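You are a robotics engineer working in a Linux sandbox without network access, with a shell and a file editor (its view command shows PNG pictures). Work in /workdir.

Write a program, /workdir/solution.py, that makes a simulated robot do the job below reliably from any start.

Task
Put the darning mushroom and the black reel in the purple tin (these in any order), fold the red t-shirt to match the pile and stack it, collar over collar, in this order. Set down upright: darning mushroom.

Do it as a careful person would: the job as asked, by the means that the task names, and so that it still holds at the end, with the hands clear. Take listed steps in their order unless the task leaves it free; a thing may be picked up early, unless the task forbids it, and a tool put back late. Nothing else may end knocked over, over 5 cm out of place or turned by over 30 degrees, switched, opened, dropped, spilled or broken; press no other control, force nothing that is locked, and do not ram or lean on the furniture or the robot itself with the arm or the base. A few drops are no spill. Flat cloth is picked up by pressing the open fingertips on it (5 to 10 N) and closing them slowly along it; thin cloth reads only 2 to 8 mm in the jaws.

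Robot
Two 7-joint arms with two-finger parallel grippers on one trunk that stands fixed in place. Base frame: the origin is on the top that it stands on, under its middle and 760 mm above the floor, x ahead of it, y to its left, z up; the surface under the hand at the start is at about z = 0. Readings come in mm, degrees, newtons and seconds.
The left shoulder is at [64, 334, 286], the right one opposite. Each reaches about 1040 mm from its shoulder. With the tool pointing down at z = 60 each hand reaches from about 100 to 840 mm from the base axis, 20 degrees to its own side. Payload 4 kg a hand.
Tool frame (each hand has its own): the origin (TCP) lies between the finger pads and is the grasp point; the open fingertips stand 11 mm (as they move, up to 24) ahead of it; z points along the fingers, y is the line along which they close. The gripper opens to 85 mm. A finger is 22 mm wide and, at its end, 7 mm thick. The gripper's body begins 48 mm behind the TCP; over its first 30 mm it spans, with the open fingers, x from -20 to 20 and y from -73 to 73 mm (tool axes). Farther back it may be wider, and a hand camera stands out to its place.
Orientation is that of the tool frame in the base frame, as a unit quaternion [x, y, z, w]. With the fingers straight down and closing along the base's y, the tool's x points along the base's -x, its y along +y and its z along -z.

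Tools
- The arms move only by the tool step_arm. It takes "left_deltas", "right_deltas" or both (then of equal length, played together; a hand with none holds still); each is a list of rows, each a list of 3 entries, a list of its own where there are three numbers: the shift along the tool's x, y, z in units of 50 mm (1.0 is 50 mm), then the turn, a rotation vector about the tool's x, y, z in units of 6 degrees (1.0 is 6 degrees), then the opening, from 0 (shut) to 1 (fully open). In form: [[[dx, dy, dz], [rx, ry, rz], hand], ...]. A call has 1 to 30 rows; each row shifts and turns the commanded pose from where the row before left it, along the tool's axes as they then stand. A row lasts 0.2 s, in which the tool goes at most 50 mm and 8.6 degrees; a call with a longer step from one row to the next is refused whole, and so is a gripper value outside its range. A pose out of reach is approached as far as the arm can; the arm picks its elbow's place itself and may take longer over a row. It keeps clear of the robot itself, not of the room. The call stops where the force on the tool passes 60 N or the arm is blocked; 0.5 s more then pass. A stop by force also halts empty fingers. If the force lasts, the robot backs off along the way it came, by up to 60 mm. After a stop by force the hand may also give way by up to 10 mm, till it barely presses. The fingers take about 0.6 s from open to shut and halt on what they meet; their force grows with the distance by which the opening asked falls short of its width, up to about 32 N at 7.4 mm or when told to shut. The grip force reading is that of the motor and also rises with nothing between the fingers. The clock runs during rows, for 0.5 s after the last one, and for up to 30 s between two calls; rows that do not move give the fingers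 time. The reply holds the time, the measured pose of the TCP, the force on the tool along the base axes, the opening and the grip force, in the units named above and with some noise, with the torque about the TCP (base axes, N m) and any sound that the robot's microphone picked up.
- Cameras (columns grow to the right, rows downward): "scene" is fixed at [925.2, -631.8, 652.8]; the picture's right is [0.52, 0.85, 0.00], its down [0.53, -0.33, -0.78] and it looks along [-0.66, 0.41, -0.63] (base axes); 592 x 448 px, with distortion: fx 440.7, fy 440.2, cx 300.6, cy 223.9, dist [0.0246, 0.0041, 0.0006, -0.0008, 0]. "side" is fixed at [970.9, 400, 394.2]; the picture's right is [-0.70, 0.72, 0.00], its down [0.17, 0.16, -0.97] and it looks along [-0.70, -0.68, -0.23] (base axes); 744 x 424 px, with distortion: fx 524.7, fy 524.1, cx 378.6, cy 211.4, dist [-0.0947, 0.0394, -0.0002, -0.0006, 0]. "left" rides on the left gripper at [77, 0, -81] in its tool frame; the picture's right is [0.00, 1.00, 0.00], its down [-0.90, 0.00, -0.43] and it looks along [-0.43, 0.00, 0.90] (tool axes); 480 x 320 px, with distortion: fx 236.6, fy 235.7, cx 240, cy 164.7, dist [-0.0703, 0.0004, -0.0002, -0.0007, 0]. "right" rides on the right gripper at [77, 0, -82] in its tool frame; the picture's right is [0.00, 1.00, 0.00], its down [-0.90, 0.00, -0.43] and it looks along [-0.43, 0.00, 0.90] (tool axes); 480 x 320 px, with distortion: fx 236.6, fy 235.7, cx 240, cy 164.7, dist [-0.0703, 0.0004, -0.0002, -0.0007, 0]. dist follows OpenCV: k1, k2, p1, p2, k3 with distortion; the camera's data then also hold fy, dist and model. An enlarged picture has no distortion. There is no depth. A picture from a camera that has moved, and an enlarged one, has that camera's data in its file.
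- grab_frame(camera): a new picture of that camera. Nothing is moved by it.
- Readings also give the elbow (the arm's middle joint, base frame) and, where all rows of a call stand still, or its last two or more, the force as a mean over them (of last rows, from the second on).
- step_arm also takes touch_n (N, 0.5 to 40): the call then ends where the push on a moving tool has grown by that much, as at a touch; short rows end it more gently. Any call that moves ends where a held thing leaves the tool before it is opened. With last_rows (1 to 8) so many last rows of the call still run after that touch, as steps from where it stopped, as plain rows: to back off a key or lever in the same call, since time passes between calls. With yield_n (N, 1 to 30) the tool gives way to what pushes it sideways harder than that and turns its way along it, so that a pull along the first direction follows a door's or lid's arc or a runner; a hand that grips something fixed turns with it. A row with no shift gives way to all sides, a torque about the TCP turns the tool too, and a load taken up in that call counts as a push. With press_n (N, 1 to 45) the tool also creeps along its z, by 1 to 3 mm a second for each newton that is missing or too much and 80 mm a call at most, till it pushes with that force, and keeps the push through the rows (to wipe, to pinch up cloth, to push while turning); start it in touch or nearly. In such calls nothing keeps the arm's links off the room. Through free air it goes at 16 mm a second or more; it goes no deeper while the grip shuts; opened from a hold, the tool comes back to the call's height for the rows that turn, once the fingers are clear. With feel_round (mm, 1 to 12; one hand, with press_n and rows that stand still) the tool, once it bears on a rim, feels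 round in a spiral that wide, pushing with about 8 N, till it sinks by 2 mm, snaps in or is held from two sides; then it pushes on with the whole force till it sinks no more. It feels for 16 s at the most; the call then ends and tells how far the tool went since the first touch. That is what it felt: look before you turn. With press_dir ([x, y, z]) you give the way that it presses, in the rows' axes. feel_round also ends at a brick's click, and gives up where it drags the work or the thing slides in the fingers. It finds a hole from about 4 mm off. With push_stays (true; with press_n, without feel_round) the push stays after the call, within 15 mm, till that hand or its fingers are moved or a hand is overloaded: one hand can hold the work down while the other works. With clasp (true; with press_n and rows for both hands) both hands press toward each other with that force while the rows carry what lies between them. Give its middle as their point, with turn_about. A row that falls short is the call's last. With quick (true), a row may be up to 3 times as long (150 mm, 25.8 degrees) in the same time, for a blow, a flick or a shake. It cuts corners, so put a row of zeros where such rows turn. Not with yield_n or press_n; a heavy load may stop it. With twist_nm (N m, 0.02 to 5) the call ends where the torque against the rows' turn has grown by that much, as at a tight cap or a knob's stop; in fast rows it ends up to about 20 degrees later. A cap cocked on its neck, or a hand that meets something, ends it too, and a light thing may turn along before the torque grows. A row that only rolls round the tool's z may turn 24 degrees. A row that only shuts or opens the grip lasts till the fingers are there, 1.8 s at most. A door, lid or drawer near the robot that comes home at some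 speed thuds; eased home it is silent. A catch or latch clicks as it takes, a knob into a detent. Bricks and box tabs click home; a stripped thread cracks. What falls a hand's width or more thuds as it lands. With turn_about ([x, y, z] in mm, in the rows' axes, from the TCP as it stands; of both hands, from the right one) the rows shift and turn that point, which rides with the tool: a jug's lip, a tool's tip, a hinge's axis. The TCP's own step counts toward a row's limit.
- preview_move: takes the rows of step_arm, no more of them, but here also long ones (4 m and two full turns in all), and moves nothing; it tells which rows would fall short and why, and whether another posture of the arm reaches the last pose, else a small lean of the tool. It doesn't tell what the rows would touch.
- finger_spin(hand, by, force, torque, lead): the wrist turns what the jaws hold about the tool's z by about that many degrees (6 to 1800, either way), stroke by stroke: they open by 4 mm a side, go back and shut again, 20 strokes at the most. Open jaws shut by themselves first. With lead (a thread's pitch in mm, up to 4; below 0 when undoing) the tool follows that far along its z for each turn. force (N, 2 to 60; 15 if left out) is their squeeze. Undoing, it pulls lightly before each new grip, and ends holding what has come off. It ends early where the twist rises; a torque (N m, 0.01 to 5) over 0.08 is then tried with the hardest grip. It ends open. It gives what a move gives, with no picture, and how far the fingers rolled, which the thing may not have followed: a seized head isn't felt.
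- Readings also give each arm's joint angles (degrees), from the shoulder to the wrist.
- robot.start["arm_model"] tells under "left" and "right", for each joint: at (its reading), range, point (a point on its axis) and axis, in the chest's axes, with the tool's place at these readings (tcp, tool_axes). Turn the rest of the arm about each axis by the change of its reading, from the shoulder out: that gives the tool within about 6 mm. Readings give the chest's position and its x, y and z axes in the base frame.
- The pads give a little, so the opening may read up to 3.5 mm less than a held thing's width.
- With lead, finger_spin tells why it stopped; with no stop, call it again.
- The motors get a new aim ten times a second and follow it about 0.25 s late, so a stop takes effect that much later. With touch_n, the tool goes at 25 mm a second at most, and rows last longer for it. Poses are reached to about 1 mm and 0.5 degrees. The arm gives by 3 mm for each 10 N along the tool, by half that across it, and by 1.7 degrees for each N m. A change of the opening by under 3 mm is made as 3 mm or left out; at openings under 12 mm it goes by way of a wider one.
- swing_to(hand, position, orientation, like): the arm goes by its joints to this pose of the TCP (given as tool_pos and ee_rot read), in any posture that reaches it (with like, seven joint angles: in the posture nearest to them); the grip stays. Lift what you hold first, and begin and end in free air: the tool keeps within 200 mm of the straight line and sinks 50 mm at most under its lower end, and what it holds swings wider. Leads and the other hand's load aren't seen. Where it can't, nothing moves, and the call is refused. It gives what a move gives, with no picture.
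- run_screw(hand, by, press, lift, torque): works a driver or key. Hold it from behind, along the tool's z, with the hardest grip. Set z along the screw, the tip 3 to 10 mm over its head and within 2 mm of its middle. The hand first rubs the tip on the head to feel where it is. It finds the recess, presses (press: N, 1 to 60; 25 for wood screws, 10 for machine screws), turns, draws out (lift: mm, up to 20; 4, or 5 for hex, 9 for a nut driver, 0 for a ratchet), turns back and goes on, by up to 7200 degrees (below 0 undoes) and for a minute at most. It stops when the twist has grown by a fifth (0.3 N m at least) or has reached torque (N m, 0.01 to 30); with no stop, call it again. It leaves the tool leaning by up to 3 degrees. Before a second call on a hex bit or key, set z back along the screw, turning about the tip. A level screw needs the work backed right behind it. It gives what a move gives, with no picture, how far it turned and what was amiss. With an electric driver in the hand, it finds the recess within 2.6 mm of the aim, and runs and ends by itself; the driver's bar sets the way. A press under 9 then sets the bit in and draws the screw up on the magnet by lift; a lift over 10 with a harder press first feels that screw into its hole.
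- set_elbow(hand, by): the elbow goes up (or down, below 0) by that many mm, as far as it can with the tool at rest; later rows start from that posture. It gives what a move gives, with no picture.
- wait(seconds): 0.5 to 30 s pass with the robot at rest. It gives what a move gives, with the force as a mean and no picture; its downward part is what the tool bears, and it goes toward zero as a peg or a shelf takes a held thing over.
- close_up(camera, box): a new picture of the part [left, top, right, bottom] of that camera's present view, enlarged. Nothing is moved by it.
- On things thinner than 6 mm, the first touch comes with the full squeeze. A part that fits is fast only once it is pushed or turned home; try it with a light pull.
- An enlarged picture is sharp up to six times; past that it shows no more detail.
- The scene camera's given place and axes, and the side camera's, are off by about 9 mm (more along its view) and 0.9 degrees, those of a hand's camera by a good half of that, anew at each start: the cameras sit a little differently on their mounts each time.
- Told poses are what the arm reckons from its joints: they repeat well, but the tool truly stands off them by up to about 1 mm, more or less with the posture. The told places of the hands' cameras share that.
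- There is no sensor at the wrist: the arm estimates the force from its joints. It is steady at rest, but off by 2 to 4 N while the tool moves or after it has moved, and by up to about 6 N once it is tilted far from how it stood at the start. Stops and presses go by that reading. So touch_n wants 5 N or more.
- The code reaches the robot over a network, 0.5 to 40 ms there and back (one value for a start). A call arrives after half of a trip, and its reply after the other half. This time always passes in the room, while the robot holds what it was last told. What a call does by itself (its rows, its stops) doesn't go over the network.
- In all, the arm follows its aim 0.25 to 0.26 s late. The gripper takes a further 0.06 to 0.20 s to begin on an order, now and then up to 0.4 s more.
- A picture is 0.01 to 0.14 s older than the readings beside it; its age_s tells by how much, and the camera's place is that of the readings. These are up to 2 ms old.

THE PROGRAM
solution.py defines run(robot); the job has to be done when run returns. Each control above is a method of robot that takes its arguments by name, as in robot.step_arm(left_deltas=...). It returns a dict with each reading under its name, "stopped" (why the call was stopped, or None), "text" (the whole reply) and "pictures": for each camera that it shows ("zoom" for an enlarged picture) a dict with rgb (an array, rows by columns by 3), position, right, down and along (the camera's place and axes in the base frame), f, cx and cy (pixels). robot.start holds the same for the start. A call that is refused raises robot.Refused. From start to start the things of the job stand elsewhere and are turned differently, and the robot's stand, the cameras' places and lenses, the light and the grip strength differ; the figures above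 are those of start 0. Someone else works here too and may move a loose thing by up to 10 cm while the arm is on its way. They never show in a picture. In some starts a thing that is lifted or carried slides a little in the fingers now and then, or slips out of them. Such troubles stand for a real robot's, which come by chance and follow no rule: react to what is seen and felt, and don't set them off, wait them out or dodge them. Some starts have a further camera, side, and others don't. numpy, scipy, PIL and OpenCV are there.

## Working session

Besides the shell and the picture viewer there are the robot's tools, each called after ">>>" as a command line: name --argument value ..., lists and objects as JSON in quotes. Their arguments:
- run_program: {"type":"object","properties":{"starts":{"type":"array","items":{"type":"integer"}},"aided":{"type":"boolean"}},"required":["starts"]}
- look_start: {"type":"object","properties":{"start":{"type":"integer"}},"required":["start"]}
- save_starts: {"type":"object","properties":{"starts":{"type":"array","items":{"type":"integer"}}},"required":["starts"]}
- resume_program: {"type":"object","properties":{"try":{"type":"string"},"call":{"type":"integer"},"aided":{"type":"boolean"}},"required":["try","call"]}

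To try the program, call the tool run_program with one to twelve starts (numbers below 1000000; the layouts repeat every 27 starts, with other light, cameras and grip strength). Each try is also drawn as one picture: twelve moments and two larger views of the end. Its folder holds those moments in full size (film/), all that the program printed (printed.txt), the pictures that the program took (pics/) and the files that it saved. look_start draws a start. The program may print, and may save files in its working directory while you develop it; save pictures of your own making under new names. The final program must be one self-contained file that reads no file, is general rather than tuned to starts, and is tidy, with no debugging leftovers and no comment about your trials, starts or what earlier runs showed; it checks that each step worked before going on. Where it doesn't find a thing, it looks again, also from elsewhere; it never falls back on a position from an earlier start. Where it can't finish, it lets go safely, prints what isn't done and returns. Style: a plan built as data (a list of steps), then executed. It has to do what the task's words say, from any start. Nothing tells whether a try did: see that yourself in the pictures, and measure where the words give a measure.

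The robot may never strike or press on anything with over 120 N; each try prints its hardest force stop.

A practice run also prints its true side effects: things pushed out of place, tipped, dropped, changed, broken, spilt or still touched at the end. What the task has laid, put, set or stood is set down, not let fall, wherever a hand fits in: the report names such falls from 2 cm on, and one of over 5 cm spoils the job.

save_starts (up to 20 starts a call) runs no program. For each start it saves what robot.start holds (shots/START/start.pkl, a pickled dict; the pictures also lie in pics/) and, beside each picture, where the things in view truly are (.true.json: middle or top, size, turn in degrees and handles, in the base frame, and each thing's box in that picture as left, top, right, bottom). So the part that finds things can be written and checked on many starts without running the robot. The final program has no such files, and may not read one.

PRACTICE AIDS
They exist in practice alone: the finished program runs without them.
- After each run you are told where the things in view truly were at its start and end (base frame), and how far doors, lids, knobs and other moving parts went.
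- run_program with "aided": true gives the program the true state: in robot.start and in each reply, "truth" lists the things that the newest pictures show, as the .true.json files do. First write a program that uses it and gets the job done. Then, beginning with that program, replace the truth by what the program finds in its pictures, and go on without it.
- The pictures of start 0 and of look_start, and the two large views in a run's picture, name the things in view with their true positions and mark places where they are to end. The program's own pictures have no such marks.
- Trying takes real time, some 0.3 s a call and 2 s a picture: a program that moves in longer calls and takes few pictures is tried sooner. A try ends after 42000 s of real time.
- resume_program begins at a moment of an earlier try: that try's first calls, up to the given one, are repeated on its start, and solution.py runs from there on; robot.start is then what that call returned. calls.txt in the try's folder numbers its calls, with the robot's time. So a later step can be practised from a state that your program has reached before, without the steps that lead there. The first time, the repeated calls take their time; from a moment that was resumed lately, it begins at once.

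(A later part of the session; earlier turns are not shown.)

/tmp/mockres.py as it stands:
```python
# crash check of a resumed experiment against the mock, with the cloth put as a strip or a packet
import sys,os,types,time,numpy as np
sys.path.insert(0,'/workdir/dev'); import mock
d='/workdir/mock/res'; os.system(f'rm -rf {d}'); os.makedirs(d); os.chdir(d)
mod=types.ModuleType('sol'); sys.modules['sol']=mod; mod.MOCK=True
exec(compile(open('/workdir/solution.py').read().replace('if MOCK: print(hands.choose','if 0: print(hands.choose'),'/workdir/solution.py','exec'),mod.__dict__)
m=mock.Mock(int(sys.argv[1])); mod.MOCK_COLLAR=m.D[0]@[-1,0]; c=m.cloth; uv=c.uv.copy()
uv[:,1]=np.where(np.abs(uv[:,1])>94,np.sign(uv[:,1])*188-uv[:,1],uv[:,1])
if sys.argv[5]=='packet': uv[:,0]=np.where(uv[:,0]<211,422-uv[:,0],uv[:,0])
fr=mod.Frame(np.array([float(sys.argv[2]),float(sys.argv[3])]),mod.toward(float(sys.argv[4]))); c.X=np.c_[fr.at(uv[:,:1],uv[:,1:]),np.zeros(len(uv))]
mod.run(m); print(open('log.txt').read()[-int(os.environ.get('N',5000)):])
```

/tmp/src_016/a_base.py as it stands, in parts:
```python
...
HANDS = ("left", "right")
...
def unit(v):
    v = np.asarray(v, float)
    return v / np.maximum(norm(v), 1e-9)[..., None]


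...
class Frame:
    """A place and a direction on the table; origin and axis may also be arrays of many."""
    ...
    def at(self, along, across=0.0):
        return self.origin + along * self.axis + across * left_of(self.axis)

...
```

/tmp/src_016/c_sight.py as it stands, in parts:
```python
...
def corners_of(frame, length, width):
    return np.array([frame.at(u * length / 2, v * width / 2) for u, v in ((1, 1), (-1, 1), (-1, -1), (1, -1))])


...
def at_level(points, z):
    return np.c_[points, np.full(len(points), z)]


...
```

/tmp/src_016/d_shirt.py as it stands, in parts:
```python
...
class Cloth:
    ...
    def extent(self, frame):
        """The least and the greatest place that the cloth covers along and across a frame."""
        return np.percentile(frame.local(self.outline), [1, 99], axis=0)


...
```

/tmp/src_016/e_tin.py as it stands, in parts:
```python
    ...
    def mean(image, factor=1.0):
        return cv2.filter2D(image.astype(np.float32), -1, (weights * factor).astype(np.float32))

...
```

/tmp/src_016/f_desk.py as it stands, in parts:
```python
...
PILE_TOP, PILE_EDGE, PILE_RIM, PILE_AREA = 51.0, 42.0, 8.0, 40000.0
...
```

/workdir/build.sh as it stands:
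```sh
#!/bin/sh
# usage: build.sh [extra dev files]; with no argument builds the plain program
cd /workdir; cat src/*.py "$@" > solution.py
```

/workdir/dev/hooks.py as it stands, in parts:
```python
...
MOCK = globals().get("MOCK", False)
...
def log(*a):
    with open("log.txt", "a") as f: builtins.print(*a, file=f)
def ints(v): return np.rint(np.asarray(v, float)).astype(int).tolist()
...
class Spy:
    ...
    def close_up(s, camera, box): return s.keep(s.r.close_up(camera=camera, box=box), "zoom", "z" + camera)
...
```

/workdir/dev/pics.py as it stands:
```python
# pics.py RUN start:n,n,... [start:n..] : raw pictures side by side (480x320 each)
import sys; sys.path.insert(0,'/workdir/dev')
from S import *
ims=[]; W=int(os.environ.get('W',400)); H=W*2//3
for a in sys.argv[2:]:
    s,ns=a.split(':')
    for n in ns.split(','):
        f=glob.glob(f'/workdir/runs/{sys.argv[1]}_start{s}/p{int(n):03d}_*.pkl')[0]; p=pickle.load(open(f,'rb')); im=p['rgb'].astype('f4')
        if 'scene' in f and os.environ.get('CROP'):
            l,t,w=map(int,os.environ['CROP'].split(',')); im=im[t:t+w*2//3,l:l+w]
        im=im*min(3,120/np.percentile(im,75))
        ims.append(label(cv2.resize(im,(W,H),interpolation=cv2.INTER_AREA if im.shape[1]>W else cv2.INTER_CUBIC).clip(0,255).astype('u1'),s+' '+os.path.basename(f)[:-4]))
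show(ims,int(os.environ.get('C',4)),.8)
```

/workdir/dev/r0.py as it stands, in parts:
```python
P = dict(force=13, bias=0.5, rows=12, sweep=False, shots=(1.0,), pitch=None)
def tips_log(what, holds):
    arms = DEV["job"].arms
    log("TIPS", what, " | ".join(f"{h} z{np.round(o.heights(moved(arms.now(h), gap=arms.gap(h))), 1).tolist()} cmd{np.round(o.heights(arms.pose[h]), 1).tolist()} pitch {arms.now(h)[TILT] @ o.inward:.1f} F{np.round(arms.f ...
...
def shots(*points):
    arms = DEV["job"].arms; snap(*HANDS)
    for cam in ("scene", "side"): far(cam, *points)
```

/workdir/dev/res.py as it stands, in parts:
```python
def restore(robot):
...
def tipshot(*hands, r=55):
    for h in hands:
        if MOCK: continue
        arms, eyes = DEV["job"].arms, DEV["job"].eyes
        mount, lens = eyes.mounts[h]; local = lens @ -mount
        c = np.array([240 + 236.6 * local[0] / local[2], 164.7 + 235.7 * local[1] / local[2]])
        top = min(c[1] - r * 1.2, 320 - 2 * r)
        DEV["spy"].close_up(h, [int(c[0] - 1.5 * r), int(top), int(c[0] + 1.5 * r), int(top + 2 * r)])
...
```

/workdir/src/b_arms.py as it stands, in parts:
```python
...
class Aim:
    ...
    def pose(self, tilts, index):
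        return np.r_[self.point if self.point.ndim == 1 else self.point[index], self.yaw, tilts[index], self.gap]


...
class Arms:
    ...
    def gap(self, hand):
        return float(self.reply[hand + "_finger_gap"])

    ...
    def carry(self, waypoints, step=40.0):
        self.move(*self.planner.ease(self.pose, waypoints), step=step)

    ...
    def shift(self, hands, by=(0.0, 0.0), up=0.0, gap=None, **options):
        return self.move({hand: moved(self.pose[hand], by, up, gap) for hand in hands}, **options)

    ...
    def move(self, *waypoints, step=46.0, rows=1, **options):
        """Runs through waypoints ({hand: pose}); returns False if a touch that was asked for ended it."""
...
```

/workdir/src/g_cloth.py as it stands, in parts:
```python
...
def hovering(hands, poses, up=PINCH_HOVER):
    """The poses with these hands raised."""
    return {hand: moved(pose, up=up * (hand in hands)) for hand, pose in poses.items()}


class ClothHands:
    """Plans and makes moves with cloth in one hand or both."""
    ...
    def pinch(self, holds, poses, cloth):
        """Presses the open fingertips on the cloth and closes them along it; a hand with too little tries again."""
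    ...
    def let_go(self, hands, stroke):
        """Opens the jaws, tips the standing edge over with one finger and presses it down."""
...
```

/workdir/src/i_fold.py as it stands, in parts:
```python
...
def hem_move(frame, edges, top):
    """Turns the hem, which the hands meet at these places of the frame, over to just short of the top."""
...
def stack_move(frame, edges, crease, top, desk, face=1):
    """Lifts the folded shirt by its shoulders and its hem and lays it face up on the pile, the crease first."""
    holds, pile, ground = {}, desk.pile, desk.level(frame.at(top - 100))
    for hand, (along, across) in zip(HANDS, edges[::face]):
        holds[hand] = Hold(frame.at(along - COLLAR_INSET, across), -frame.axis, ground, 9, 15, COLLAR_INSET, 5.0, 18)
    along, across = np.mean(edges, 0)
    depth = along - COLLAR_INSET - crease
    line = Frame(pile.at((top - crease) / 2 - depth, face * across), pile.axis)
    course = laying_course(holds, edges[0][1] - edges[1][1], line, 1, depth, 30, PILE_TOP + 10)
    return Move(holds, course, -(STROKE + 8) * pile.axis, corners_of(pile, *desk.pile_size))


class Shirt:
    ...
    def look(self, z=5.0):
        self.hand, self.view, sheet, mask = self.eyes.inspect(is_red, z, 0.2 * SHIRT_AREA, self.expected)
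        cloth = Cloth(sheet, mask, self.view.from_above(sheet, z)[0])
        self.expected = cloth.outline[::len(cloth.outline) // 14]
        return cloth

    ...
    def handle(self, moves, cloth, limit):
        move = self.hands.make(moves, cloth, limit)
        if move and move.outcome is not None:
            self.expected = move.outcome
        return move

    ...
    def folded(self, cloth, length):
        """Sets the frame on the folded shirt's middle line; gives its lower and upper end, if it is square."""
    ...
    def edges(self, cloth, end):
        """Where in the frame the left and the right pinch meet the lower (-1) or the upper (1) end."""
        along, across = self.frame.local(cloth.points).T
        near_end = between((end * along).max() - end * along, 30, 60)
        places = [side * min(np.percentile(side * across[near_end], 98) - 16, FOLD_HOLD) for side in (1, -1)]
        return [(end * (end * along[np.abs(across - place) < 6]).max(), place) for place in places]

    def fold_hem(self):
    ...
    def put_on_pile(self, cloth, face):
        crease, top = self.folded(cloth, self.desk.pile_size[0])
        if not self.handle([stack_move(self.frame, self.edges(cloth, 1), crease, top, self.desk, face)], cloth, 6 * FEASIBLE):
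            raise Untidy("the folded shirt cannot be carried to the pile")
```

View /workdir/view/a.png

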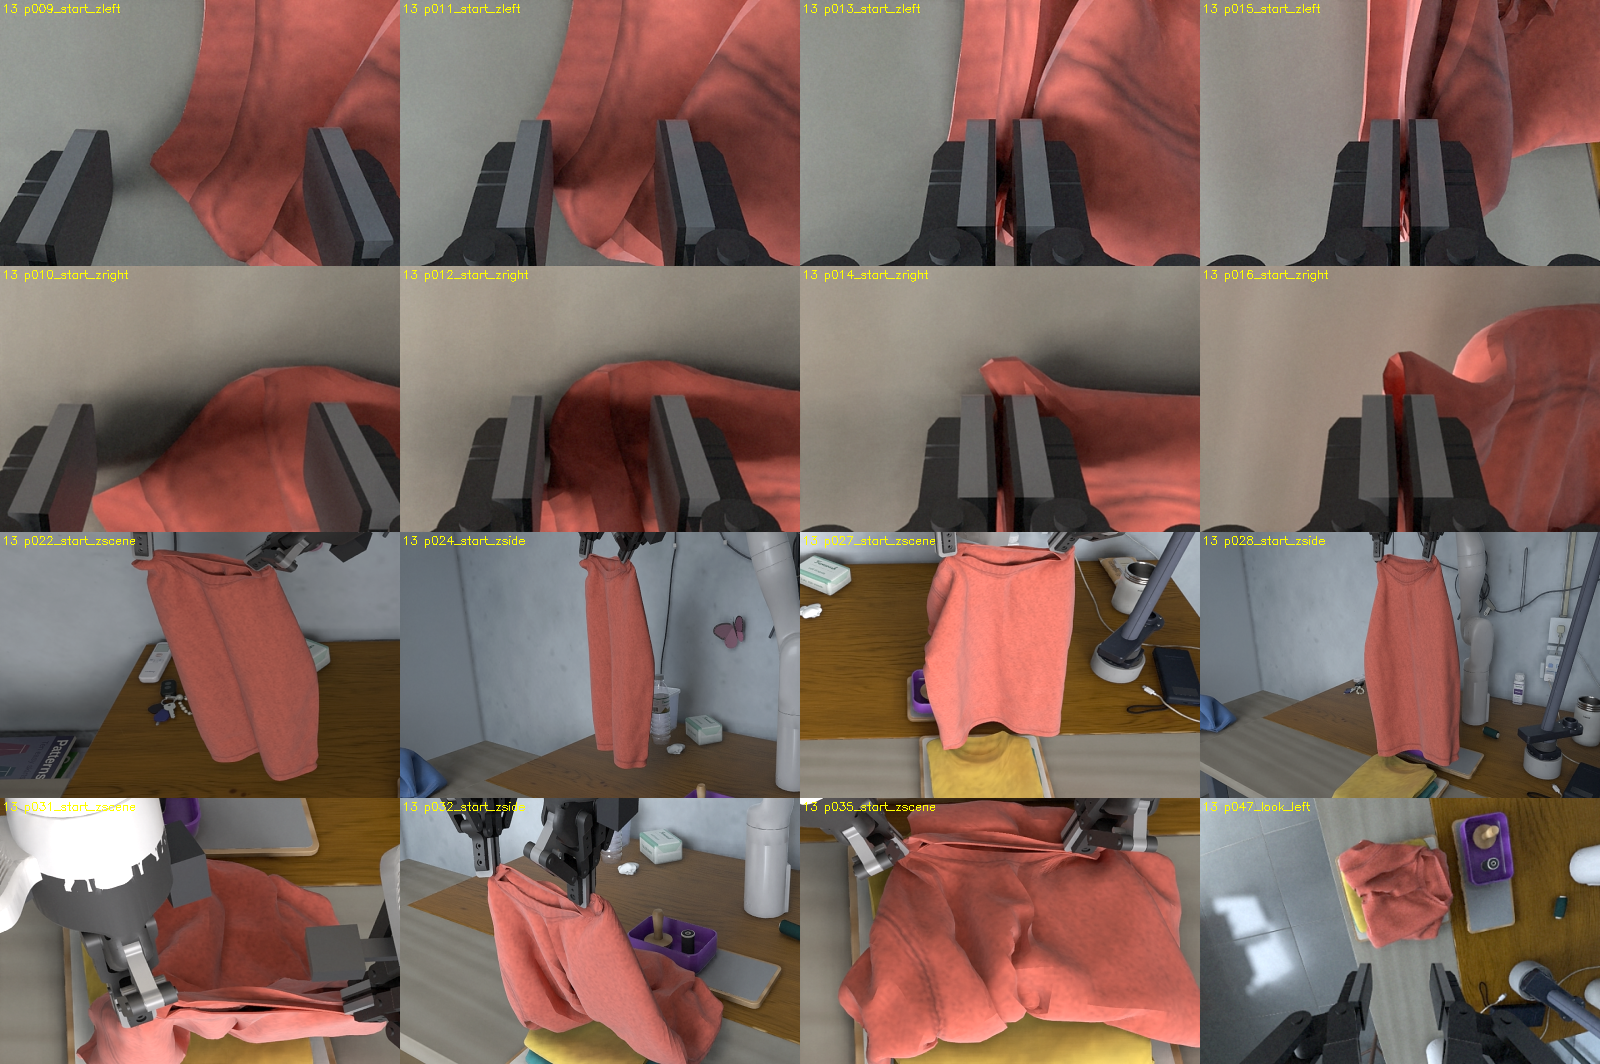

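```bash
cd /workdir; cat > dev/r1.py <<'EOF'

P.update(sweep=False, shots=(0.5, 0.75, 1.0), force=11)
def perform(self, move, cloth):
    arms = self.arms
    for index, (hs, poses) in enumerate(move.pinches):
        if index: arms.carry([hovering(hs, poses)])
        self.pinch({h: move.holds[h] for h in hs}, poses, cloth)
    mid = lambda: np.mean([arms.pose[h][:3] for h in HANDS], 0)
    arms.carry(move.path[:1]); tipshot(*HANDS); shots(mid() - [0, 0, 50], 170)
    arms.carry(move.path[1:3]); shots(mid() - [0, 0, 70], 190)
    arms.carry(move.path[3:]); tipshot(*HANDS); shots(mid(), 170)
    self.let_go(move.holds, move.stroke); shots(mid() - [0, 0, 60], 170)
ClothHands.perform = perform
def experiment(robot):
    job = restore(robot); sh = job.shirt; desk = sh.desk
    sh.fold_hem()
    sh.put_on_pile(sh.look(12), 1)
    cloth = sh.look(PILE_TOP + 10); log("RESULT", ints(cloth.extent(desk.pile)))
    sh.eyes.close_up(sh.hand, sh.view, at_level(corners_of(desk.pile, 280, 250), PILE_TOP))
_run = experiment
EOF
./build.sh dev/hooks.py dev/res.py dev/r0.py dev/r1.py; N=7000 python3 /tmp/mockres.py 13 416 -506 39 strip | grep -v "^  \. " | cut -c1-250 | tail -8
```

```text
TIPS both left z[-3.8, -6.8] cmd[-3.8, -6.8] pitch 3.2 F[0.0, 0.0, 0.0] T0.00 g52.0 | right z[-3.8, -6.8] cmd[-3.8, -6.8] pitch 3.0 F[0.0, 0.0, 0.0] T0.00 g52.0
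TIPS closed 0.5 left z[-3.8, -6.8] cmd[-3.8, -6.8] pitch 5.7 F[0.0, 0.0, 0.0] T0.00 g26.0 | right z[-3.8, -6.8] cmd[-3.8, -6.8] pitch 5.3 F[0.0, 0.0, 0.0] T0.00 g26.0
TIPS closed 0.75 left z[-3.8, -6.8] cmd[-3.8, -6.8] pitch 9.5 F[0.0, 0.0, 0.0] T0.00 g13.0 | right z[-3.8, -6.8] cmd[-3.8, -6.8] pitch 8.8 F[0.0, 0.0, 0.0] T0.00 g13.0
TIPS closed 1.0 left z[-3.8, -6.8] cmd[-3.8, -6.8] pitch 11.9 F[0.0, 0.0, 0.0] T0.00 g3.5 | right z[-3.8, -6.8] cmd[-3.8, -6.8] pitch 11.0 F[0.0, 0.0, 0.0] T0.00 g3.5
LOOK p011_look_left.pkl t=72.8 wall=6 spread 0.19 truth [[362, 9, 51], [445, -90, 51], [563, 32, 51], [455, 143, 51], [416, -28, 51]] 0 0
RESULT [[-74, -95], [109, 85]]
END t 72.8 wall 6
```

>>> resume_program --try "016_start13" --call 235 --aided true

```text
start 13: the program ran to its end; ended at 435 s after 137 calls; force stops 0; side effects: none; picture: runs/020_start13/film.png
truly, at the start (base frame, mm): darning mushroom middle [199.0, -119.0, 41.0], turned 135.0 degrees; purple tin top [311.0, -191.0, 13.0], turned 135.0 degrees; black reel middle [221.0, -47.0, 29.0], turned 135.0 degrees; red t-shirt middle [688.0, -363.0, 35.0], its own corners (two of the hem, then the upper outer ends) [[714.0, -398.0, 1.0], [665.0, -377.0, 2.0], [600.0, -288.0, 1.0], [757.0, -350.0, 1.0]], the middle of its top edge [668.0, -341.0, 56.0], 18% lying open; bottle cap middle [351.0, -717.0, 185.0], turned 147.0 degrees; water bottle middle [351.0, -717.0, 94.0], turned 147.0 degrees; butterfly ornament middle [112.0, -741.0, 295.0], turned 135.0 degrees; folded yellow t-shirt middle [442.0, -2.0, 40.0], turned 136.0 degrees; crumpled tissue middle [320.0, -629.0, 8.0], its own corners [[343.0, -640.0, 0.0], [324.0, -607.0, 0.0], [301.0, -620.0, 0.0], [315.0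, -656.0, 0.0]], 56% lying open; tub lid middle [339.0, -834.0, 115.0], turned 139.0 degrees; folded teal t-shirt middle [437.0, 5.0, 19.0], turned 134.0 degrees; white pile board middle [440.0, 3.0, 5.0], turned 135.0 degrees; aerial cable end middle [-10.0, -599.0, 363.0]; tissue pack middle [210.0, -715.0, 26.0]; bead loop middle [456.0, -751.0, 5.0], turned to 0.0 degrees (shut -35.0, open 35.0); purple tin middle [311.0, -191.0, 27.0], turned 135.0 degrees
truly, at the end (base frame, mm): darning mushroom middle [332.0, -215.0, 45.0], turned 135.0 degrees; purple tin top [311.0, -191.0, 13.0], turned 135.0 degrees; black reel middle [287.0, -168.0, 33.0], turned 117.0 degrees; red t-shirt middle [508.0, 68.0, -10.0], its own corners (two of the hem, then the upper outer ends) [[427.0, -100.0, 68.0], [365.0, -16.0, 72.0], [528.0, 199.0, -84.0], [591.0, 99.0, -75.0]], the middle of its top edge [551.0, 96.0, -167.0], 38% lying open; folded yellow t-shirt middle [435.0, -9.0, 40.0], turned 136.0 degrees; folded teal t-shirt middle [437.0, 5.0, 19.0], turned 134.0 degrees; white pile board middle [440.0, 3.0, 5.0], turned 135.0 degrees; purple tin middle [311.0, -191.0, 27.0], turned 135.0 degrees; small work board middle [272.0, -152.0, 5.0], turned 135.0 degrees
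truly, parts that move: bead loop turns from -35 (shut) to 35 (open) degrees: 0 at the start, 0 to 0 on the way, 0 at the end; door key turns from -35 (shut) to 35 (open) degrees: 0 at the start, 0 to 0 on the way, 0 at the end; blue door tag turns from -35 (shut) to 35 (open) degrees: -0 at the start, -0 to -0 on the way, -0 at the end; black door tag turns from -35 (shut) to 35 (open) degrees: -0 at the start, -0 to -0 on the way, -0 at the end; key fob turns from -35 (shut) to 35 (open) degrees: -0 at the start, -0 to -0 on the way, -0 at the end; cellar key turns from -35 (shut) to 35 (open) degrees: 0 at the start, 0 to 0 on the way, 0 at the end
```

```bash
cd /workdir; grep -vE "^  \. " runs/020_start13/log.txt | cut -c1-260; ls runs/020_start13 | grep pkl | sed 's/.pkl//' | tr '\n' ' '
```

```text
STEP fold_hem
LOOK p004_look_right.pkl t=345.9 wall=34 spread 0.52 truth [[454, -549, 10], [401, -473, 23], [653, -321, 8], [674, -312, 31], [746, -238, 2]] 0.54 42.0
FOLDED 430 [[1, -97], [438, 97]] pile [[-393, -467], [48, -232]] area 788 ridges 0.6
   -> [416, -506] 39 [[2, -98], [438, 97]] fill 0.93
CHOSE cost 2.5 span 0 left [389, -434] in 39 -> [676, -199, 30] right [486, -544] in 39 -> [769, -311, 25] stroke 39 cpu 0.2
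  PREVIEW 12 every row is in reach
CORR p005_start_left.pkl [0, -8]
CORR p006_start_right.pkl [0, -6]
TIPS free left z[34.6, 29.3] cmd[33.6, 28.3] pitch 7.0 F[-0.1, 0.1, 1.0] T0.05 g40.8 | right z[33.9, 28.2] cmd[34.5, 28.6] pitch 6.9 F[-2.1, 0.6, -0.3] T-0.25 g40.4
  ! stopped in row 7 (right hand): the force on the tool changed by as much as was asked; the commanded pose now lies on the row's line, as far along as the tool got
TIPS inner left z[4.5, 4.2] cmd[-1.0, -1.0] pitch 0.5 F[-0.1, 1.8, 6.8] T0.01 g40.8 | right z[4.0, 3.3] cmd[-1.0, -1.0] pitch 0.8 F[-0.5, 2.6, 9.7] T-0.03 g40.8
TIPS outer left z[7.1, 0.3] cmd[3.9, -3.5] pitch 9.2 F[-2.0, 2.5, 9.0] T0.43 g41.2 | right z[6.5, -0.4] cmd[3.4, -3.5] pitch 8.3 F[-1.0, 1.7, 8.2] T0.46 g40.4
TIPS both left z[4.6, 0.4] cmd[1.6, -3.1] pitch 5.8 F[-1.9, 0.1, 8.2] T0.11 g41.2 | right z[4.6, -0.4] cmd[1.1, -3.7] pitch 6.0 F[-2.3, 2.9, 10.3] T0.33 g40.8
TIPS closed 0.5 left z[5.1, 0.7] cmd[1.6, -3.1] pitch 9.9 F[-4.0, -2.4, 9.6] T0.26 g20.4 | right z[4.4, -0.4] cmd[1.1, -3.7] pitch 10.3 F[-2.7, 0.0, 6.7] T0.13 g20.0
TIPS closed 0.75 left z[4.9, 0.6] cmd[1.6, -2.7] pitch 15.9 F[-4.5, -5.2, 10.6] T0.14 g10.4 | right z[3.8, -0.9] cmd[1.1, -3.6] pitch 16.4 F[-2.3, -1.2, 5.9] T-0.08 g9.6
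TIPS closed 1.0 left z[3.6, 0.5] cmd[1.6, -1.4] pitch 16.3 F[-3.3, -2.7, 10.1] T-0.10 g3.6 | right z[3.5, 0.1] cmd[1.1, -2.2] pitch 16.3 F[-2.8, -0.6, 5.7] T0.01 g5.2
LOOK p045_look_right.pkl t=391.1 wall=841 spread 0.27 truth [[779, -271, 6], [712, -201, 8], [651, -323, 7], [673, -311, 28], [744, -240, 2]] 0.28 38.0
FOLDED 223 [[217, -100], [435, 102]] pile [[-179, -465], [45, -258]] area 407 ridges 0.61
   -> [425, -516] 42 [[219, -99], [435, 99]] fill 0.95
LOOK p047_look_right.pkl t=398.0 wall=867 spread 0.27 truth [[779, -271, 6], [712, -201, 8], [651, -323, 7], [673, -311, 28], [744, -240, 2]] 0.28 38.0
FOLDED 223 [[219, -100], [435, 99]] pile [[-179, -465], [45, -258]] area 405 ridges 0.61
   -> [427, -518] 43 [[219, -99], [435, 99]] fill 0.94
CHOSE cost 5.5 span 0 left [666, -198] in -137 -> [350, 1, 72] right [766, -305] in -122 -> [456, -99, 75] stroke -133 cpu 0.5
  PREVIEW 18 every row is in reach
CORR p048_start_left.pkl [2, -4]
CORR p049_start_right.pkl [2, -1]
TIPS free left z[37.5, 28.3] cmd[37.4, 28.1] pitch 9.8 F[0.0, 1.0, 0.6] T-0.03 g52.8 | right z[37.6, 27.6] cmd[38.1, 28.0] pitch 10.0 F[-0.1, -1.1, 1.3] T0.21 g52.0
TIPS inner left z[5.9, 5.5] cmd[-1.0, -1.0] pitch 0.3 F[-1.0, 1.7, 7.2] T-0.29 g52.8 | right z[6.1, 5.8] cmd[-1.0, -1.0] pitch 0.4 F[-1.9, -0.8, 6.9] T-0.16 g52.4
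TIPS outer left z[7.8, -0.1] cmd[5.2, -3.5] pitch 8.4 F[-0.9, 1.6, 7.9] T0.17 g53.2 | right z[7.2, -1.1] cmd[5.5, -3.5] pitch 8.1 F[-1.5, -0.8, 8.2] T0.35 g52.8
TIPS both left z[5.9, -0.1] cmd[2.9, -3.5] pitch 6.4 F[0.0, 1.8, 8.5] T0.10 g53.2 | right z[6.1, -1.2] cmd[3.2, -4.5] pitch 7.1 F[-1.6, -0.4, 9.6] T0.04 g52.8
TIPS closed 0.5 left z[6.2, 0.4] cmd[2.9, -3.5] pitch 10.9 F[3.1, 5.4, 9.3] T0.04 g25.6 | right z[6.3, -0.6] cmd[3.2, -4.5] pitch 12.2 F[2.0, 3.7, 10.5] T0.23 g26.4
TIPS closed 0.75 left z[5.8, -0.0] cmd[2.9, -2.7] pitch 17.8 F[5.1, 7.4, 12.5] T0.11 g13.7 | right z[5.0, -0.7] cmd[3.2, -2.9] pitch 17.0 F[1.5, 2.4, 9.6] T0.10 g12.7
TIPS closed 1.0 left z[4.1, -0.5] cmd[2.9, -1.6] pitch 18.4 F[4.1, 5.3, 11.3] T-0.08 g5.2 | right z[5.4, 0.7] cmd[3.2, -1.6] pitch 17.6 F[0.6, 1.2, 11.0] T-0.09 g4.0
LOOK p085_look_left.pkl t=434.8 wall=1888 spread 0.29 truth [[427, -100, 68], [365, -16, 72], [528, 199, -84], [591, 99, -75], [551, 96, -167]] 0.38 75.0
RESULT [[-95, -101], [146, 105]]
END t 434.8 wall 1891
p000_start_left p001_start_right p002_look_right p003_look_right p004_look_right p005_start_left p006_start_right p007_start_zleft p008_start_zright p009_start_zleft p010_start_zright p011_start_zleft p012_start_zright p013_start_zleft p014_start_zright p015_start_zleft p016_start_zright p017_start_zleft p018_start_zright p019_start_left p020_start_right p021_start_scene p022_start_zscene p023_start_side p024_start_zside p025_start_left p026_start_right p027_start_zscene p028_start_zside p029_start_zleft p030_start_zright p031_start_left p032_start_right p033_start_zscene p034_start_zside p035_letgo_scene p036_letgo_left p037_letgo_right p038_letgo_left p039_letgo_right p040_start_left p041_start_right p042_start_zscene p043_start_zside p044_look_right p045_look_right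 p046_look_right p047_look_right p048_start_left p049_start_right p050_start_zleft p051_start_zright p052_start_zleft p053_start_zright p054_start_zleft p055_start_zright p056_start_zleft p057_start_zright p058_start_zleft p059_start_zright p060_start_zleft p061_start_zright p062_start_left p063_start_right p064_start_zscene p065_start_zside p066_start_left p067_start_right p068_start_zscene p069_start_zside p070_start_zleft p071_start_zright p072_start_left p073_start_right p074_start_zscene p075_start_zside p076_letgo_scene p077_letgo_left p078_letgo_right p079_letgo_left p080_letgo_right p081_start_left p082_start_right p083_start_zscene p084_start_zside p085_look_left p086_start_zleft p087_end_scene p088_end_side 
```

```bash
cd /workdir; W=400 C=4 python3 dev/pics.py 020 13:52,54,56,58,53,55,57,59,60,61,64,65,68,69,74,75
```

```text
(no output)
```

View /workdir/view/a.png

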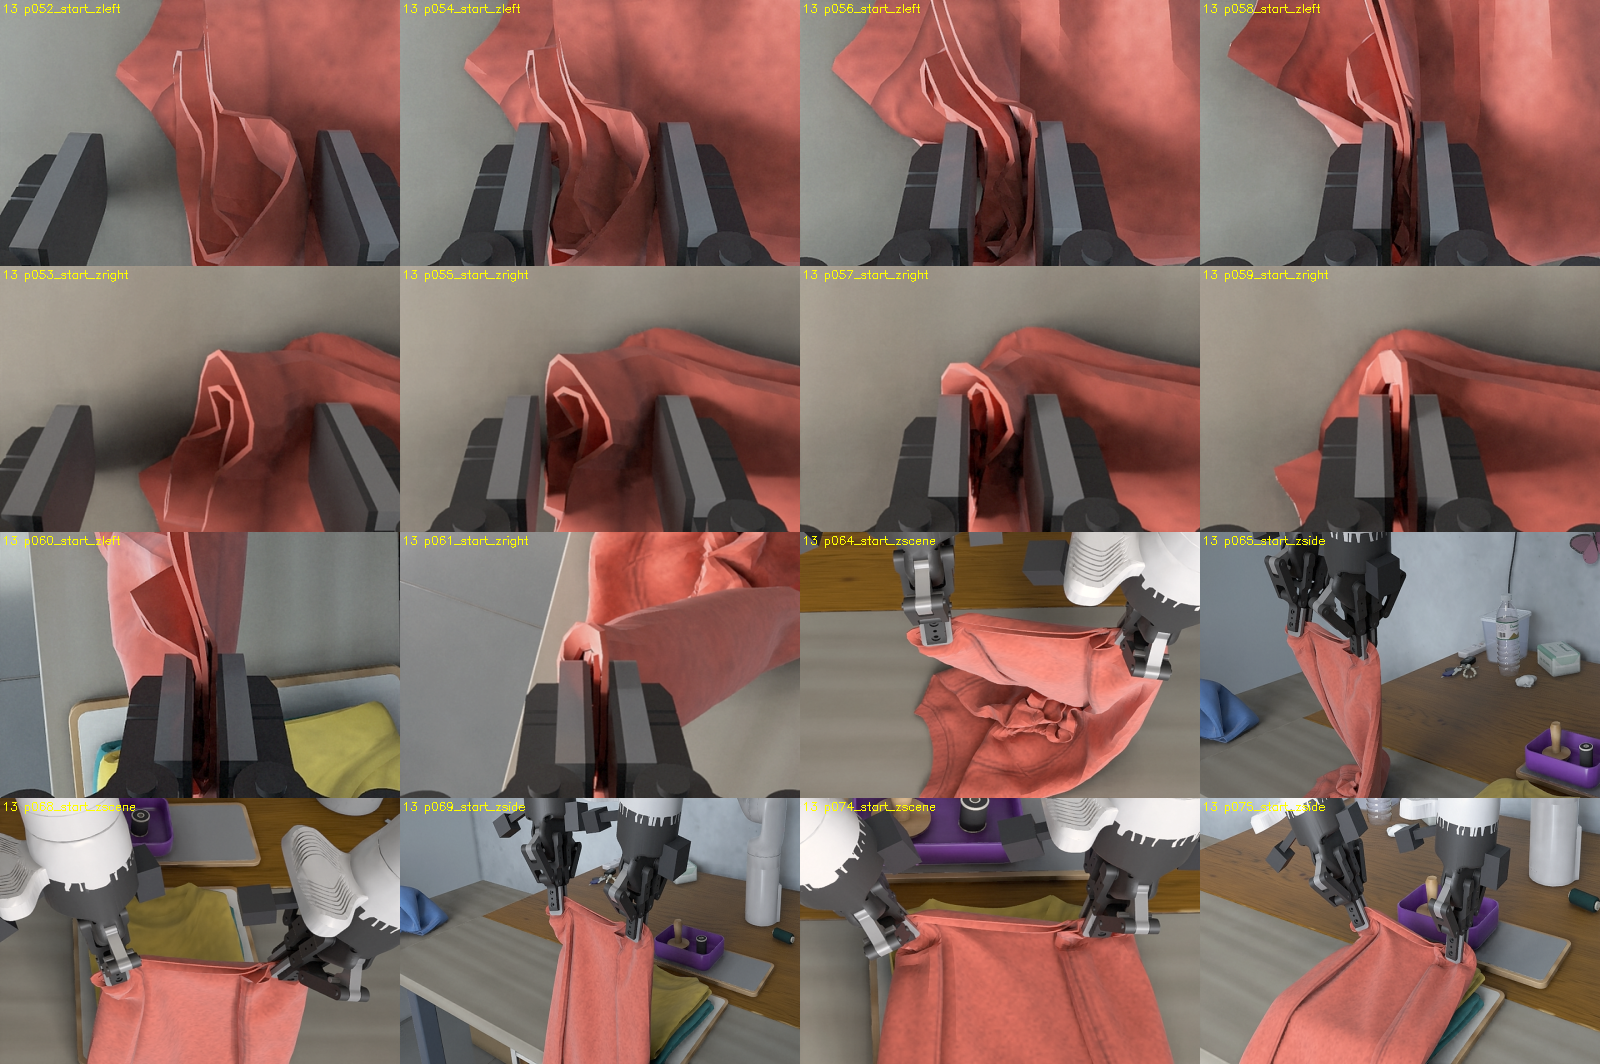

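```bash
cd /workdir; W=400 C=4 python3 dev/pics.py 020 13:9,11,15,17,10,12,16,18,22,27,29,30,33,42,48,49
```

```text
(no output)
```

View /workdir/view/a.png

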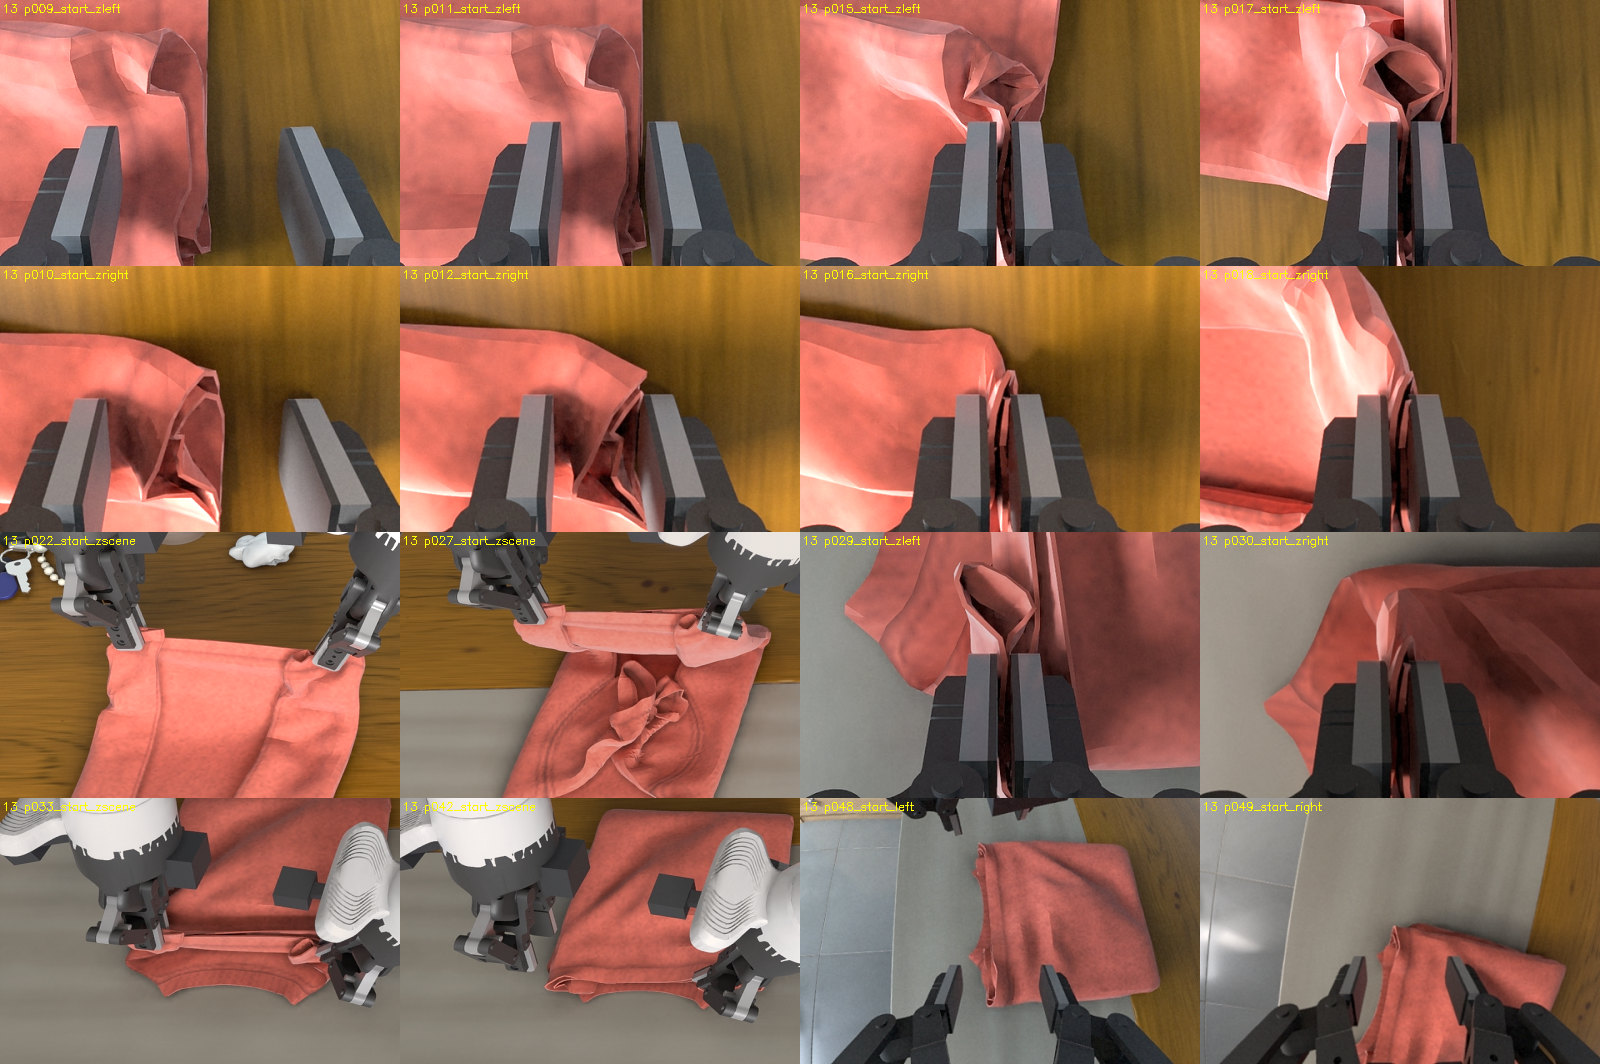

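```bash
cd /workdir; cat > dev/r1.py <<'EOF'

HEM_SHORT, COLLAR_INSET = 34.0, 58.0
P.update(sweep=False, shots=(1.0,), force=11, rows=8)
_perform = ClothHands.perform
def perform(self, move, cloth):
    arms = self.arms
    for index, (hs, poses) in enumerate(move.pinches):
        if index: arms.carry([hovering(hs, poses)])
        self.pinch({h: move.holds[h] for h in hs}, poses, cloth)
    mid = lambda: np.mean([arms.pose[h][:3] for h in HANDS], 0)
    arms.shift(HANDS, up=70, step=30); tipshot(*HANDS); shots(mid() - [0, 0, 30], 170); tips_log("lifted", move.holds)
    if min(arms.gap(h) for h in HANDS) < 6 and not MOCK: raise SystemError("thin")
    arms.carry(move.path[:2]); shots(mid() - [0, 0, 90], 190)
    arms.carry(move.path[2:]); tipshot(*HANDS); shots(mid(), 170)
    self.let_go(move.holds, unit(move.stroke) * (COLLAR_INSET + 4)); shots(mid() - [0, 0, 60], 170)
def experiment(robot):
    job = restore(robot); sh = job.shirt; desk = sh.desk
    cloth = sh.look(8); top = sh.folded(cloth, 430)[1]
    sh.handle([hem_move(sh.frame, sh.edges(cloth, -1), top)], cloth, 36)
    ClothHands.perform = perform; P.update(shots=(0.45, 0.7, 1.0), rows=20)
    sh.expected = corners_of(Frame(sh.frame.at(330), sh.frame.axis), 230, 200)
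    sh.put_on_pile(sh.look(12), 1)
    cloth = sh.look(PILE_TOP + 10); log("RESULT", ints(cloth.extent(desk.pile)))
    sh.eyes.close_up(sh.hand, sh.view, at_level(corners_of(desk.pile, 280, 250), PILE_TOP))
_run = experiment
EOF
sed -i 's/ground, 9, 15, COLLAR_INSET, 5.0, 18)/ground, 7, 15, COLLAR_INSET, 5.0, 15)/' src/i_fold.py
./build.sh dev/hooks.py dev/res.py dev/r0.py dev/r1.py; N=7000 python3 /tmp/mockres.py 13 416 -506 39 strip | grep -v "^  \. " | cut -c1-250 | tail -8
```

```text
TIPS closed 0.45 left z[-3.8, -6.8] cmd[-3.8, -6.8] pitch 3.9 F[0.0, 0.0, 0.0] T0.00 g40.7 | right z[-3.8, -6.8] cmd[-3.8, -6.8] pitch 3.7 F[0.0, 0.0, 0.0] T0.00 g40.7
TIPS closed 0.7 left z[-3.8, -6.8] cmd[-3.8, -6.8] pitch 6.5 F[0.0, 0.0, 0.0] T0.00 g22.2 | right z[-3.8, -6.8] cmd[-3.8, -6.8] pitch 6.0 F[0.0, 0.0, 0.0] T0.00 g22.2
TIPS closed 1.0 left z[-3.8, -6.8] cmd[-3.8, -6.8] pitch 13.6 F[0.0, 0.0, 0.0] T0.00 g3.5 | right z[-3.8, -6.8] cmd[-3.8, -6.8] pitch 12.6 F[0.0, 0.0, 0.0] T0.00 g3.5
TIPS lifted left z[66.2, 63.2] cmd[66.2, 63.2] pitch 13.6 F[0.0, 0.0, 0.0] T0.00 g3.5 | right z[66.2, 63.2] cmd[66.2, 63.2] pitch 12.6 F[0.0, 0.0, 0.0] T0.00 g3.5
LOOK p010_look_left.pkl t=66.6 wall=5 spread 0.17 truth [[362, 25, 51], [468, -79, 51], [561, 33, 51], [463, 98, 51], [439, -1, 51]] 0 0
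RESULT [[-58, -95], [110, 80]]
END t 66.6 wall 5
```

>>> resume_program --try "016_start13" --call 235 --aided true

```text
start 13: the program ran to its end; ended at 404 s after 77 calls; force stops 0; side effects: child tee is still touched; picture: runs/021_start13/film.png
truly, at the start (base frame, mm): darning mushroom middle [199.0, -119.0, 41.0], turned 135.0 degrees; purple tin top [311.0, -191.0, 13.0], turned 135.0 degrees; black reel middle [221.0, -47.0, 29.0], turned 135.0 degrees; red t-shirt middle [688.0, -363.0, 35.0], its own corners (two of the hem, then the upper outer ends) [[714.0, -398.0, 1.0], [665.0, -377.0, 2.0], [600.0, -288.0, 1.0], [757.0, -350.0, 1.0]], the middle of its top edge [668.0, -341.0, 56.0], 18% lying open; bottle cap middle [351.0, -717.0, 185.0], turned 147.0 degrees; water bottle middle [351.0, -717.0, 94.0], turned 147.0 degrees; butterfly ornament middle [112.0, -741.0, 295.0], turned 135.0 degrees; folded yellow t-shirt middle [442.0, -2.0, 40.0], turned 136.0 degrees; crumpled tissue middle [320.0, -629.0, 8.0], its own corners [[343.0, -640.0, 0.0], [324.0, -607.0, 0.0], [301.0, -620.0, 0.0], [315.0, -656.0, 0.0]], 56% lying open; tub lid middle [339.0, -834.0, 115.0], turned 139.0 degrees; folded teal t-shirt middle [437.0, 5.0, 19.0], turned 134.0 degrees; white pile board middle [440.0, 3.0, 5.0], turned 135.0 degrees; aerial cable end middle [-10.0, -599.0, 363.0]; tissue pack middle [210.0, -715.0, 26.0]; bead loop middle [456.0, -751.0, 5.0], turned to 0.0 degrees (shut -35.0, open 35.0); purple tin middle [311.0, -191.0, 27.0], turned 135.0 degrees
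truly, at the end (base frame, mm): darning mushroom middle [332.0, -215.0, 45.0], turned 135.0 degrees; black reel middle [287.0, -168.0, 33.0], turned 117.0 degrees; red t-shirt middle [659.0, -320.0, 31.0], its own corners (two of the hem, then the upper outer ends) [[749.0, -303.0, 85.0], [666.0, -230.0, 82.0], [662.0, -321.0, 9.0], [672.0, -314.0, 38.0]], the middle of its top edge [721.0, -269.0, 60.0], 23% lying open; folded yellow t-shirt middle [442.0, -2.0, 40.0], turned 136.0 degrees; folded teal t-shirt middle [437.0, 5.0, 19.0], turned 134.0 degrees; white pile board middle [440.0, 3.0, 5.0], turned 135.0 degrees; purple tin middle [311.0, -191.0, 27.0], turned 135.0 degrees; blue shorts middle [1041.0, -573.0, 31.0], its own corners (two of the hem, then the upper outer ends) [[1087.0, -549.0, 1.0], [976.0, -497.0, 1.0], [981.0, -561.0, 1.0], [1014.0, -590.0, 1.0]], the middle of its top edge [996.0, -660.0, 5.0], 26% lying open; small work board middle [272.0, -152.0, 5.0], turned 135.0 degrees
truly, parts that move: bead loop turns from -35 (shut) to 35 (open) degrees: 0 at the start, 0 to 0 on the way, 0 at the end; door key turns from -35 (shut) to 35 (open) degrees: 0 at the start, 0 to 0 on the way, 0 at the end; blue door tag turns from -35 (shut) to 35 (open) degrees: -0 at the start, -0 to -0 on the way, -0 at the end; black door tag turns from -35 (shut) to 35 (open) degrees: -0 at the start, -0 to -0 on the way, -0 at the end; key fob turns from -35 (shut) to 35 (open) degrees: -0 at the start, -0 to -0 on the way, -0 at the end
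1), crease, top, self.desk, face)], cloth, 6 * FEASIBLE):
           ~~~~~~~~~~~^^^^^^^^^^^^^^^^^^^^^^^^^^^^^^^^^^^^^^^^^^^^^^^^^^^^^^^^^^^^^^^^^^^^^^^^^^^^^^^^^^^^^^^^^^^^^^^^^^^
  File "solution.py", line 1847, in handle
    move = self.hands.make(moves, cloth, limit)
  File "solution.py", line 1429, in make
    self.perform(move, cloth)
    ~~~~~~~~~~~~^^^^^^^^^^^^^
  File "solution.py", line 2239, in perform
    if min(arms.gap(h) for h in HANDS) < 6 and not MOCK: raise SystemError("thin")
                                                         ^^^^^^^^^^^^^^^^^^^^^^^^^
SystemError: thin
```

```bash
cd /workdir; grep -vE "^  \. " runs/021_start13/log.txt | cut -c1-260; ls runs/021_start13 | grep pkl | sed 's/.pkl//' | tr '\n' ' '
```

```text
LOOK p004_look_right.pkl t=345.8 wall=28 spread 0.52 truth [[454, -549, 10], [401, -473, 23], [653, -321, 8], [674, -312, 31], [746, -238, 2]] 0.54 42.0
FOLDED 430 [[1, -97], [437, 97]] pile [[-394, -467], [47, -232]] area 788 ridges 0.6
   -> [416, -506] 39 [[2, -98], [437, 97]] fill 0.93
CHOSE cost 2.1 span 0 left [389, -435] in 39 -> [663, -209, 27] right [486, -544] in 39 -> [756, -322, 24] stroke 39 cpu 0.1
  PREVIEW 12 every row is in reach
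CORR p005_carry_left.pkl [1, -7]
CORR p006_carry_right.pkl [0, -7]
TIPS free left z[33.8, 28.3] cmd[33.6, 28.3] pitch 7.2 F[0.1, 0.0, 1.4] T0.07 g40.8 | right z[33.8, 27.8] cmd[34.5, 28.6] pitch 7.2 F[-1.7, 1.0, -0.8] T-0.21 g40.4
  ! stopped in row 7 (right hand): the force on the tool changed by as much as was asked; the commanded pose now lies on the row's line, as far along as the tool got
TIPS inner left z[4.3, 4.1] cmd[-1.0, -1.0] pitch 0.4 F[0.1, 1.2, 6.2] T0.04 g40.8 | right z[4.0, 3.3] cmd[-1.0, -1.0] pitch 0.8 F[0.0, 1.3, 9.7] T-0.17 g40.8
TIPS outer left z[7.3, 0.3] cmd[3.8, -3.5] pitch 8.8 F[-1.9, 1.9, 9.9] T0.32 g41.2 | right z[6.3, -0.5] cmd[3.4, -3.5] pitch 8.2 F[-2.1, 1.5, 7.7] T0.27 g40.8
TIPS both left z[4.7, 0.4] cmd[1.5, -3.1] pitch 5.5 F[-1.8, 0.5, 9.2] T0.18 g41.2 | right z[4.7, -0.6] cmd[1.1, -3.8] pitch 6.3 F[-2.4, 1.3, 9.2] T0.23 g40.8
TIPS closed 1.0 left z[3.8, 0.8] cmd[1.5, -1.6] pitch 15.6 F[-1.1, -1.5, 8.9] T0.10 g2.9 | right z[3.8, 0.4] cmd[1.1, -2.2] pitch 16.0 F[-2.7, -1.1, 5.1] T0.03 g5.2
LOOK p019_look_right.pkl t=381.7 wall=533 spread 0.27 truth [[764, -276, 6], [702, -216, 16], [650, -323, 7], [670, -310, 28], [743, -241, 2]] 0.29 37.0
FOLDED 223 [[213, -100], [433, 104]] pile [[-184, -467], [45, -258]] area 412 ridges 0.64
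   -> [422, -513] 41 [[213, -100], [434, 100]] fill 0.93
CHOSE cost 3.2 span 0 left [647, -218] in -139 -> [367, 19, 72] right [746, -326] in -139 -> [473, -81, 75] stroke -133 cpu 0.2
  PREVIEW 18 every row is in reach
CORR p020_start_left.pkl [0, -3]
CORR p021_start_right.pkl [3, -3]
TIPS free left z[36.3, 28.9] cmd[35.7, 28.5] pitch 5.7 F[0.6, 0.6, 0.5] T-0.11 g74.0 | right z[35.8, 28.2] cmd[36.2, 28.6] pitch 5.4 F[0.0, 0.2, -0.4] T0.02 g74.4
  ! stopped in row 7 (right hand): the force on the tool changed by as much as was asked; the commanded pose now lies on the row's line, as far along as the tool got
TIPS inner left z[5.8, 4.8] cmd[-1.0, -1.0] pitch 0.6 F[-0.6, 1.5, 8.7] T-0.35 g74.4 | right z[7.2, 6.5] cmd[-1.0, -1.0] pitch 0.5 F[-1.8, 0.3, 11.1] T-0.54 g75.7
TIPS outer left z[7.0, -0.1] cmd[5.2, -3.5] pitch 5.5 F[0.4, 2.2, 10.1] T0.21 g74.8 | right z[7.8, -0.9] cmd[6.1, -3.5] pitch 6.1 F[-0.3, -0.8, 12.5] T-0.01 g76.0
TIPS both left z[5.6, 0.4] cmd[2.9, -3.5] pitch 4.2 F[1.2, 1.4, 10.6] T0.04 g74.8 | right z[7.4, -0.6] cmd[3.8, -4.8] pitch 5.6 F[-0.5, -0.1, 14.3] T-0.21 g76.0
TIPS closed 0.45 left z[6.1, 0.8] cmd[2.9, -3.5] pitch 6.8 F[3.9, 4.4, 11.0] T0.31 g41.2 | right z[6.8, -0.5] cmd[3.8, -4.8] pitch 9.0 F[2.6, 3.8, 13.5] T0.04 g40.8
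TIPS closed 0.7 left z[6.7, 0.2] cmd[2.9, -3.5] pitch 13.5 F[4.8, 7.8, 14.3] T0.42 g22.8 | right z[6.4, -0.5] cmd[3.8, -3.7] pitch 13.7 F[4.7, 3.7, 10.7] T-0.35 g22.4
TIPS closed 1.0 left z[3.5, -0.1] cmd[2.9, -0.5] pitch 15.9 F[2.8, 4.6, 10.9] T-0.16 g4.8 | right z[6.0, 2.3] cmd[3.8, 0.2] pitch 14.0 F[2.2, 3.5, 12.3] T-0.21 g8.1
TIPS lifted left z[62.7, 59.1] cmd[72.9, 69.5] pitch 16.4 F[-0.3, 0.0, 0.9] T0.10 g4.8 | right z[63.7, 60.0] cmd[73.8, 70.2] pitch 14.7 F[0.2, -0.3, -2.4] T0.03 g7.5
Traceback (most recent call last):
  File "solution.py", line 2157, in run
    try: _run(DEV["spy"])
         ~~~~^^^^^^^^^^^^
  File "solution.py", line 2249, in experiment
    sh.put_on_pile(sh.look(12), 1)
    ~~~~~~~~~~~~~~^^^^^^^^^^^^^^^^
  File "solution.py", line 1956, in put_on_pile
    if not self.handle([stack_move(self.frame, self.edges(cloth, 1), crease, top, self.desk, face)], cloth, 6 * FEASIBLE):
           ~~~~~~~~~~~^^^^^^^^^^^^^^^^^^^^^^^^^^^^^^^^^^^^^^^^^^^^^^^^^^^^^^^^^^^^^^^^^^^^^^^^^^^^^^^^^^^^^^^^^^^^^^^^^^^
  File "solution.py", line 1847, in handle
    move = self.hands.make(moves, cloth, limit)
  File "solution.py", line 1429, in make
    self.perform(move, cloth)
    ~~~~~~~~~~~~^^^^^^^^^^^^^
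  File "solution.py", line 2239, in perform
    if min(arms.gap(h) for h in HANDS) < 6 and not MOCK: raise SystemError("thin")
                                                         ^^^^^^^^^^^^^^^^^^^^^^^^^
SystemError: thin

END t 404.1 wall 1023
p000_start_left p001_start_right p002_look_right p003_look_right p004_look_right p005_carry_left p006_carry_right p007_carry_zleft p008_carry_zright p009_carry_zleft p010_carry_zright p011_carry_zleft p012_carry_zright p013_letgo_scene p014_letgo_left p015_letgo_right p016_letgo_left p017_letgo_right p018_look_right p019_look_right p020_start_left p021_start_right p022_start_zleft p023_start_zright p024_start_zleft p025_start_zright p026_start_zleft p027_start_zright p028_start_zleft p029_start_zright p030_start_zleft p031_start_zright p032_start_zleft p033_start_zright p034_start_left p035_start_right p036_start_scene p037_start_zscene p038_start_side p039_start_zside p040_end_scene p041_end_side 
```

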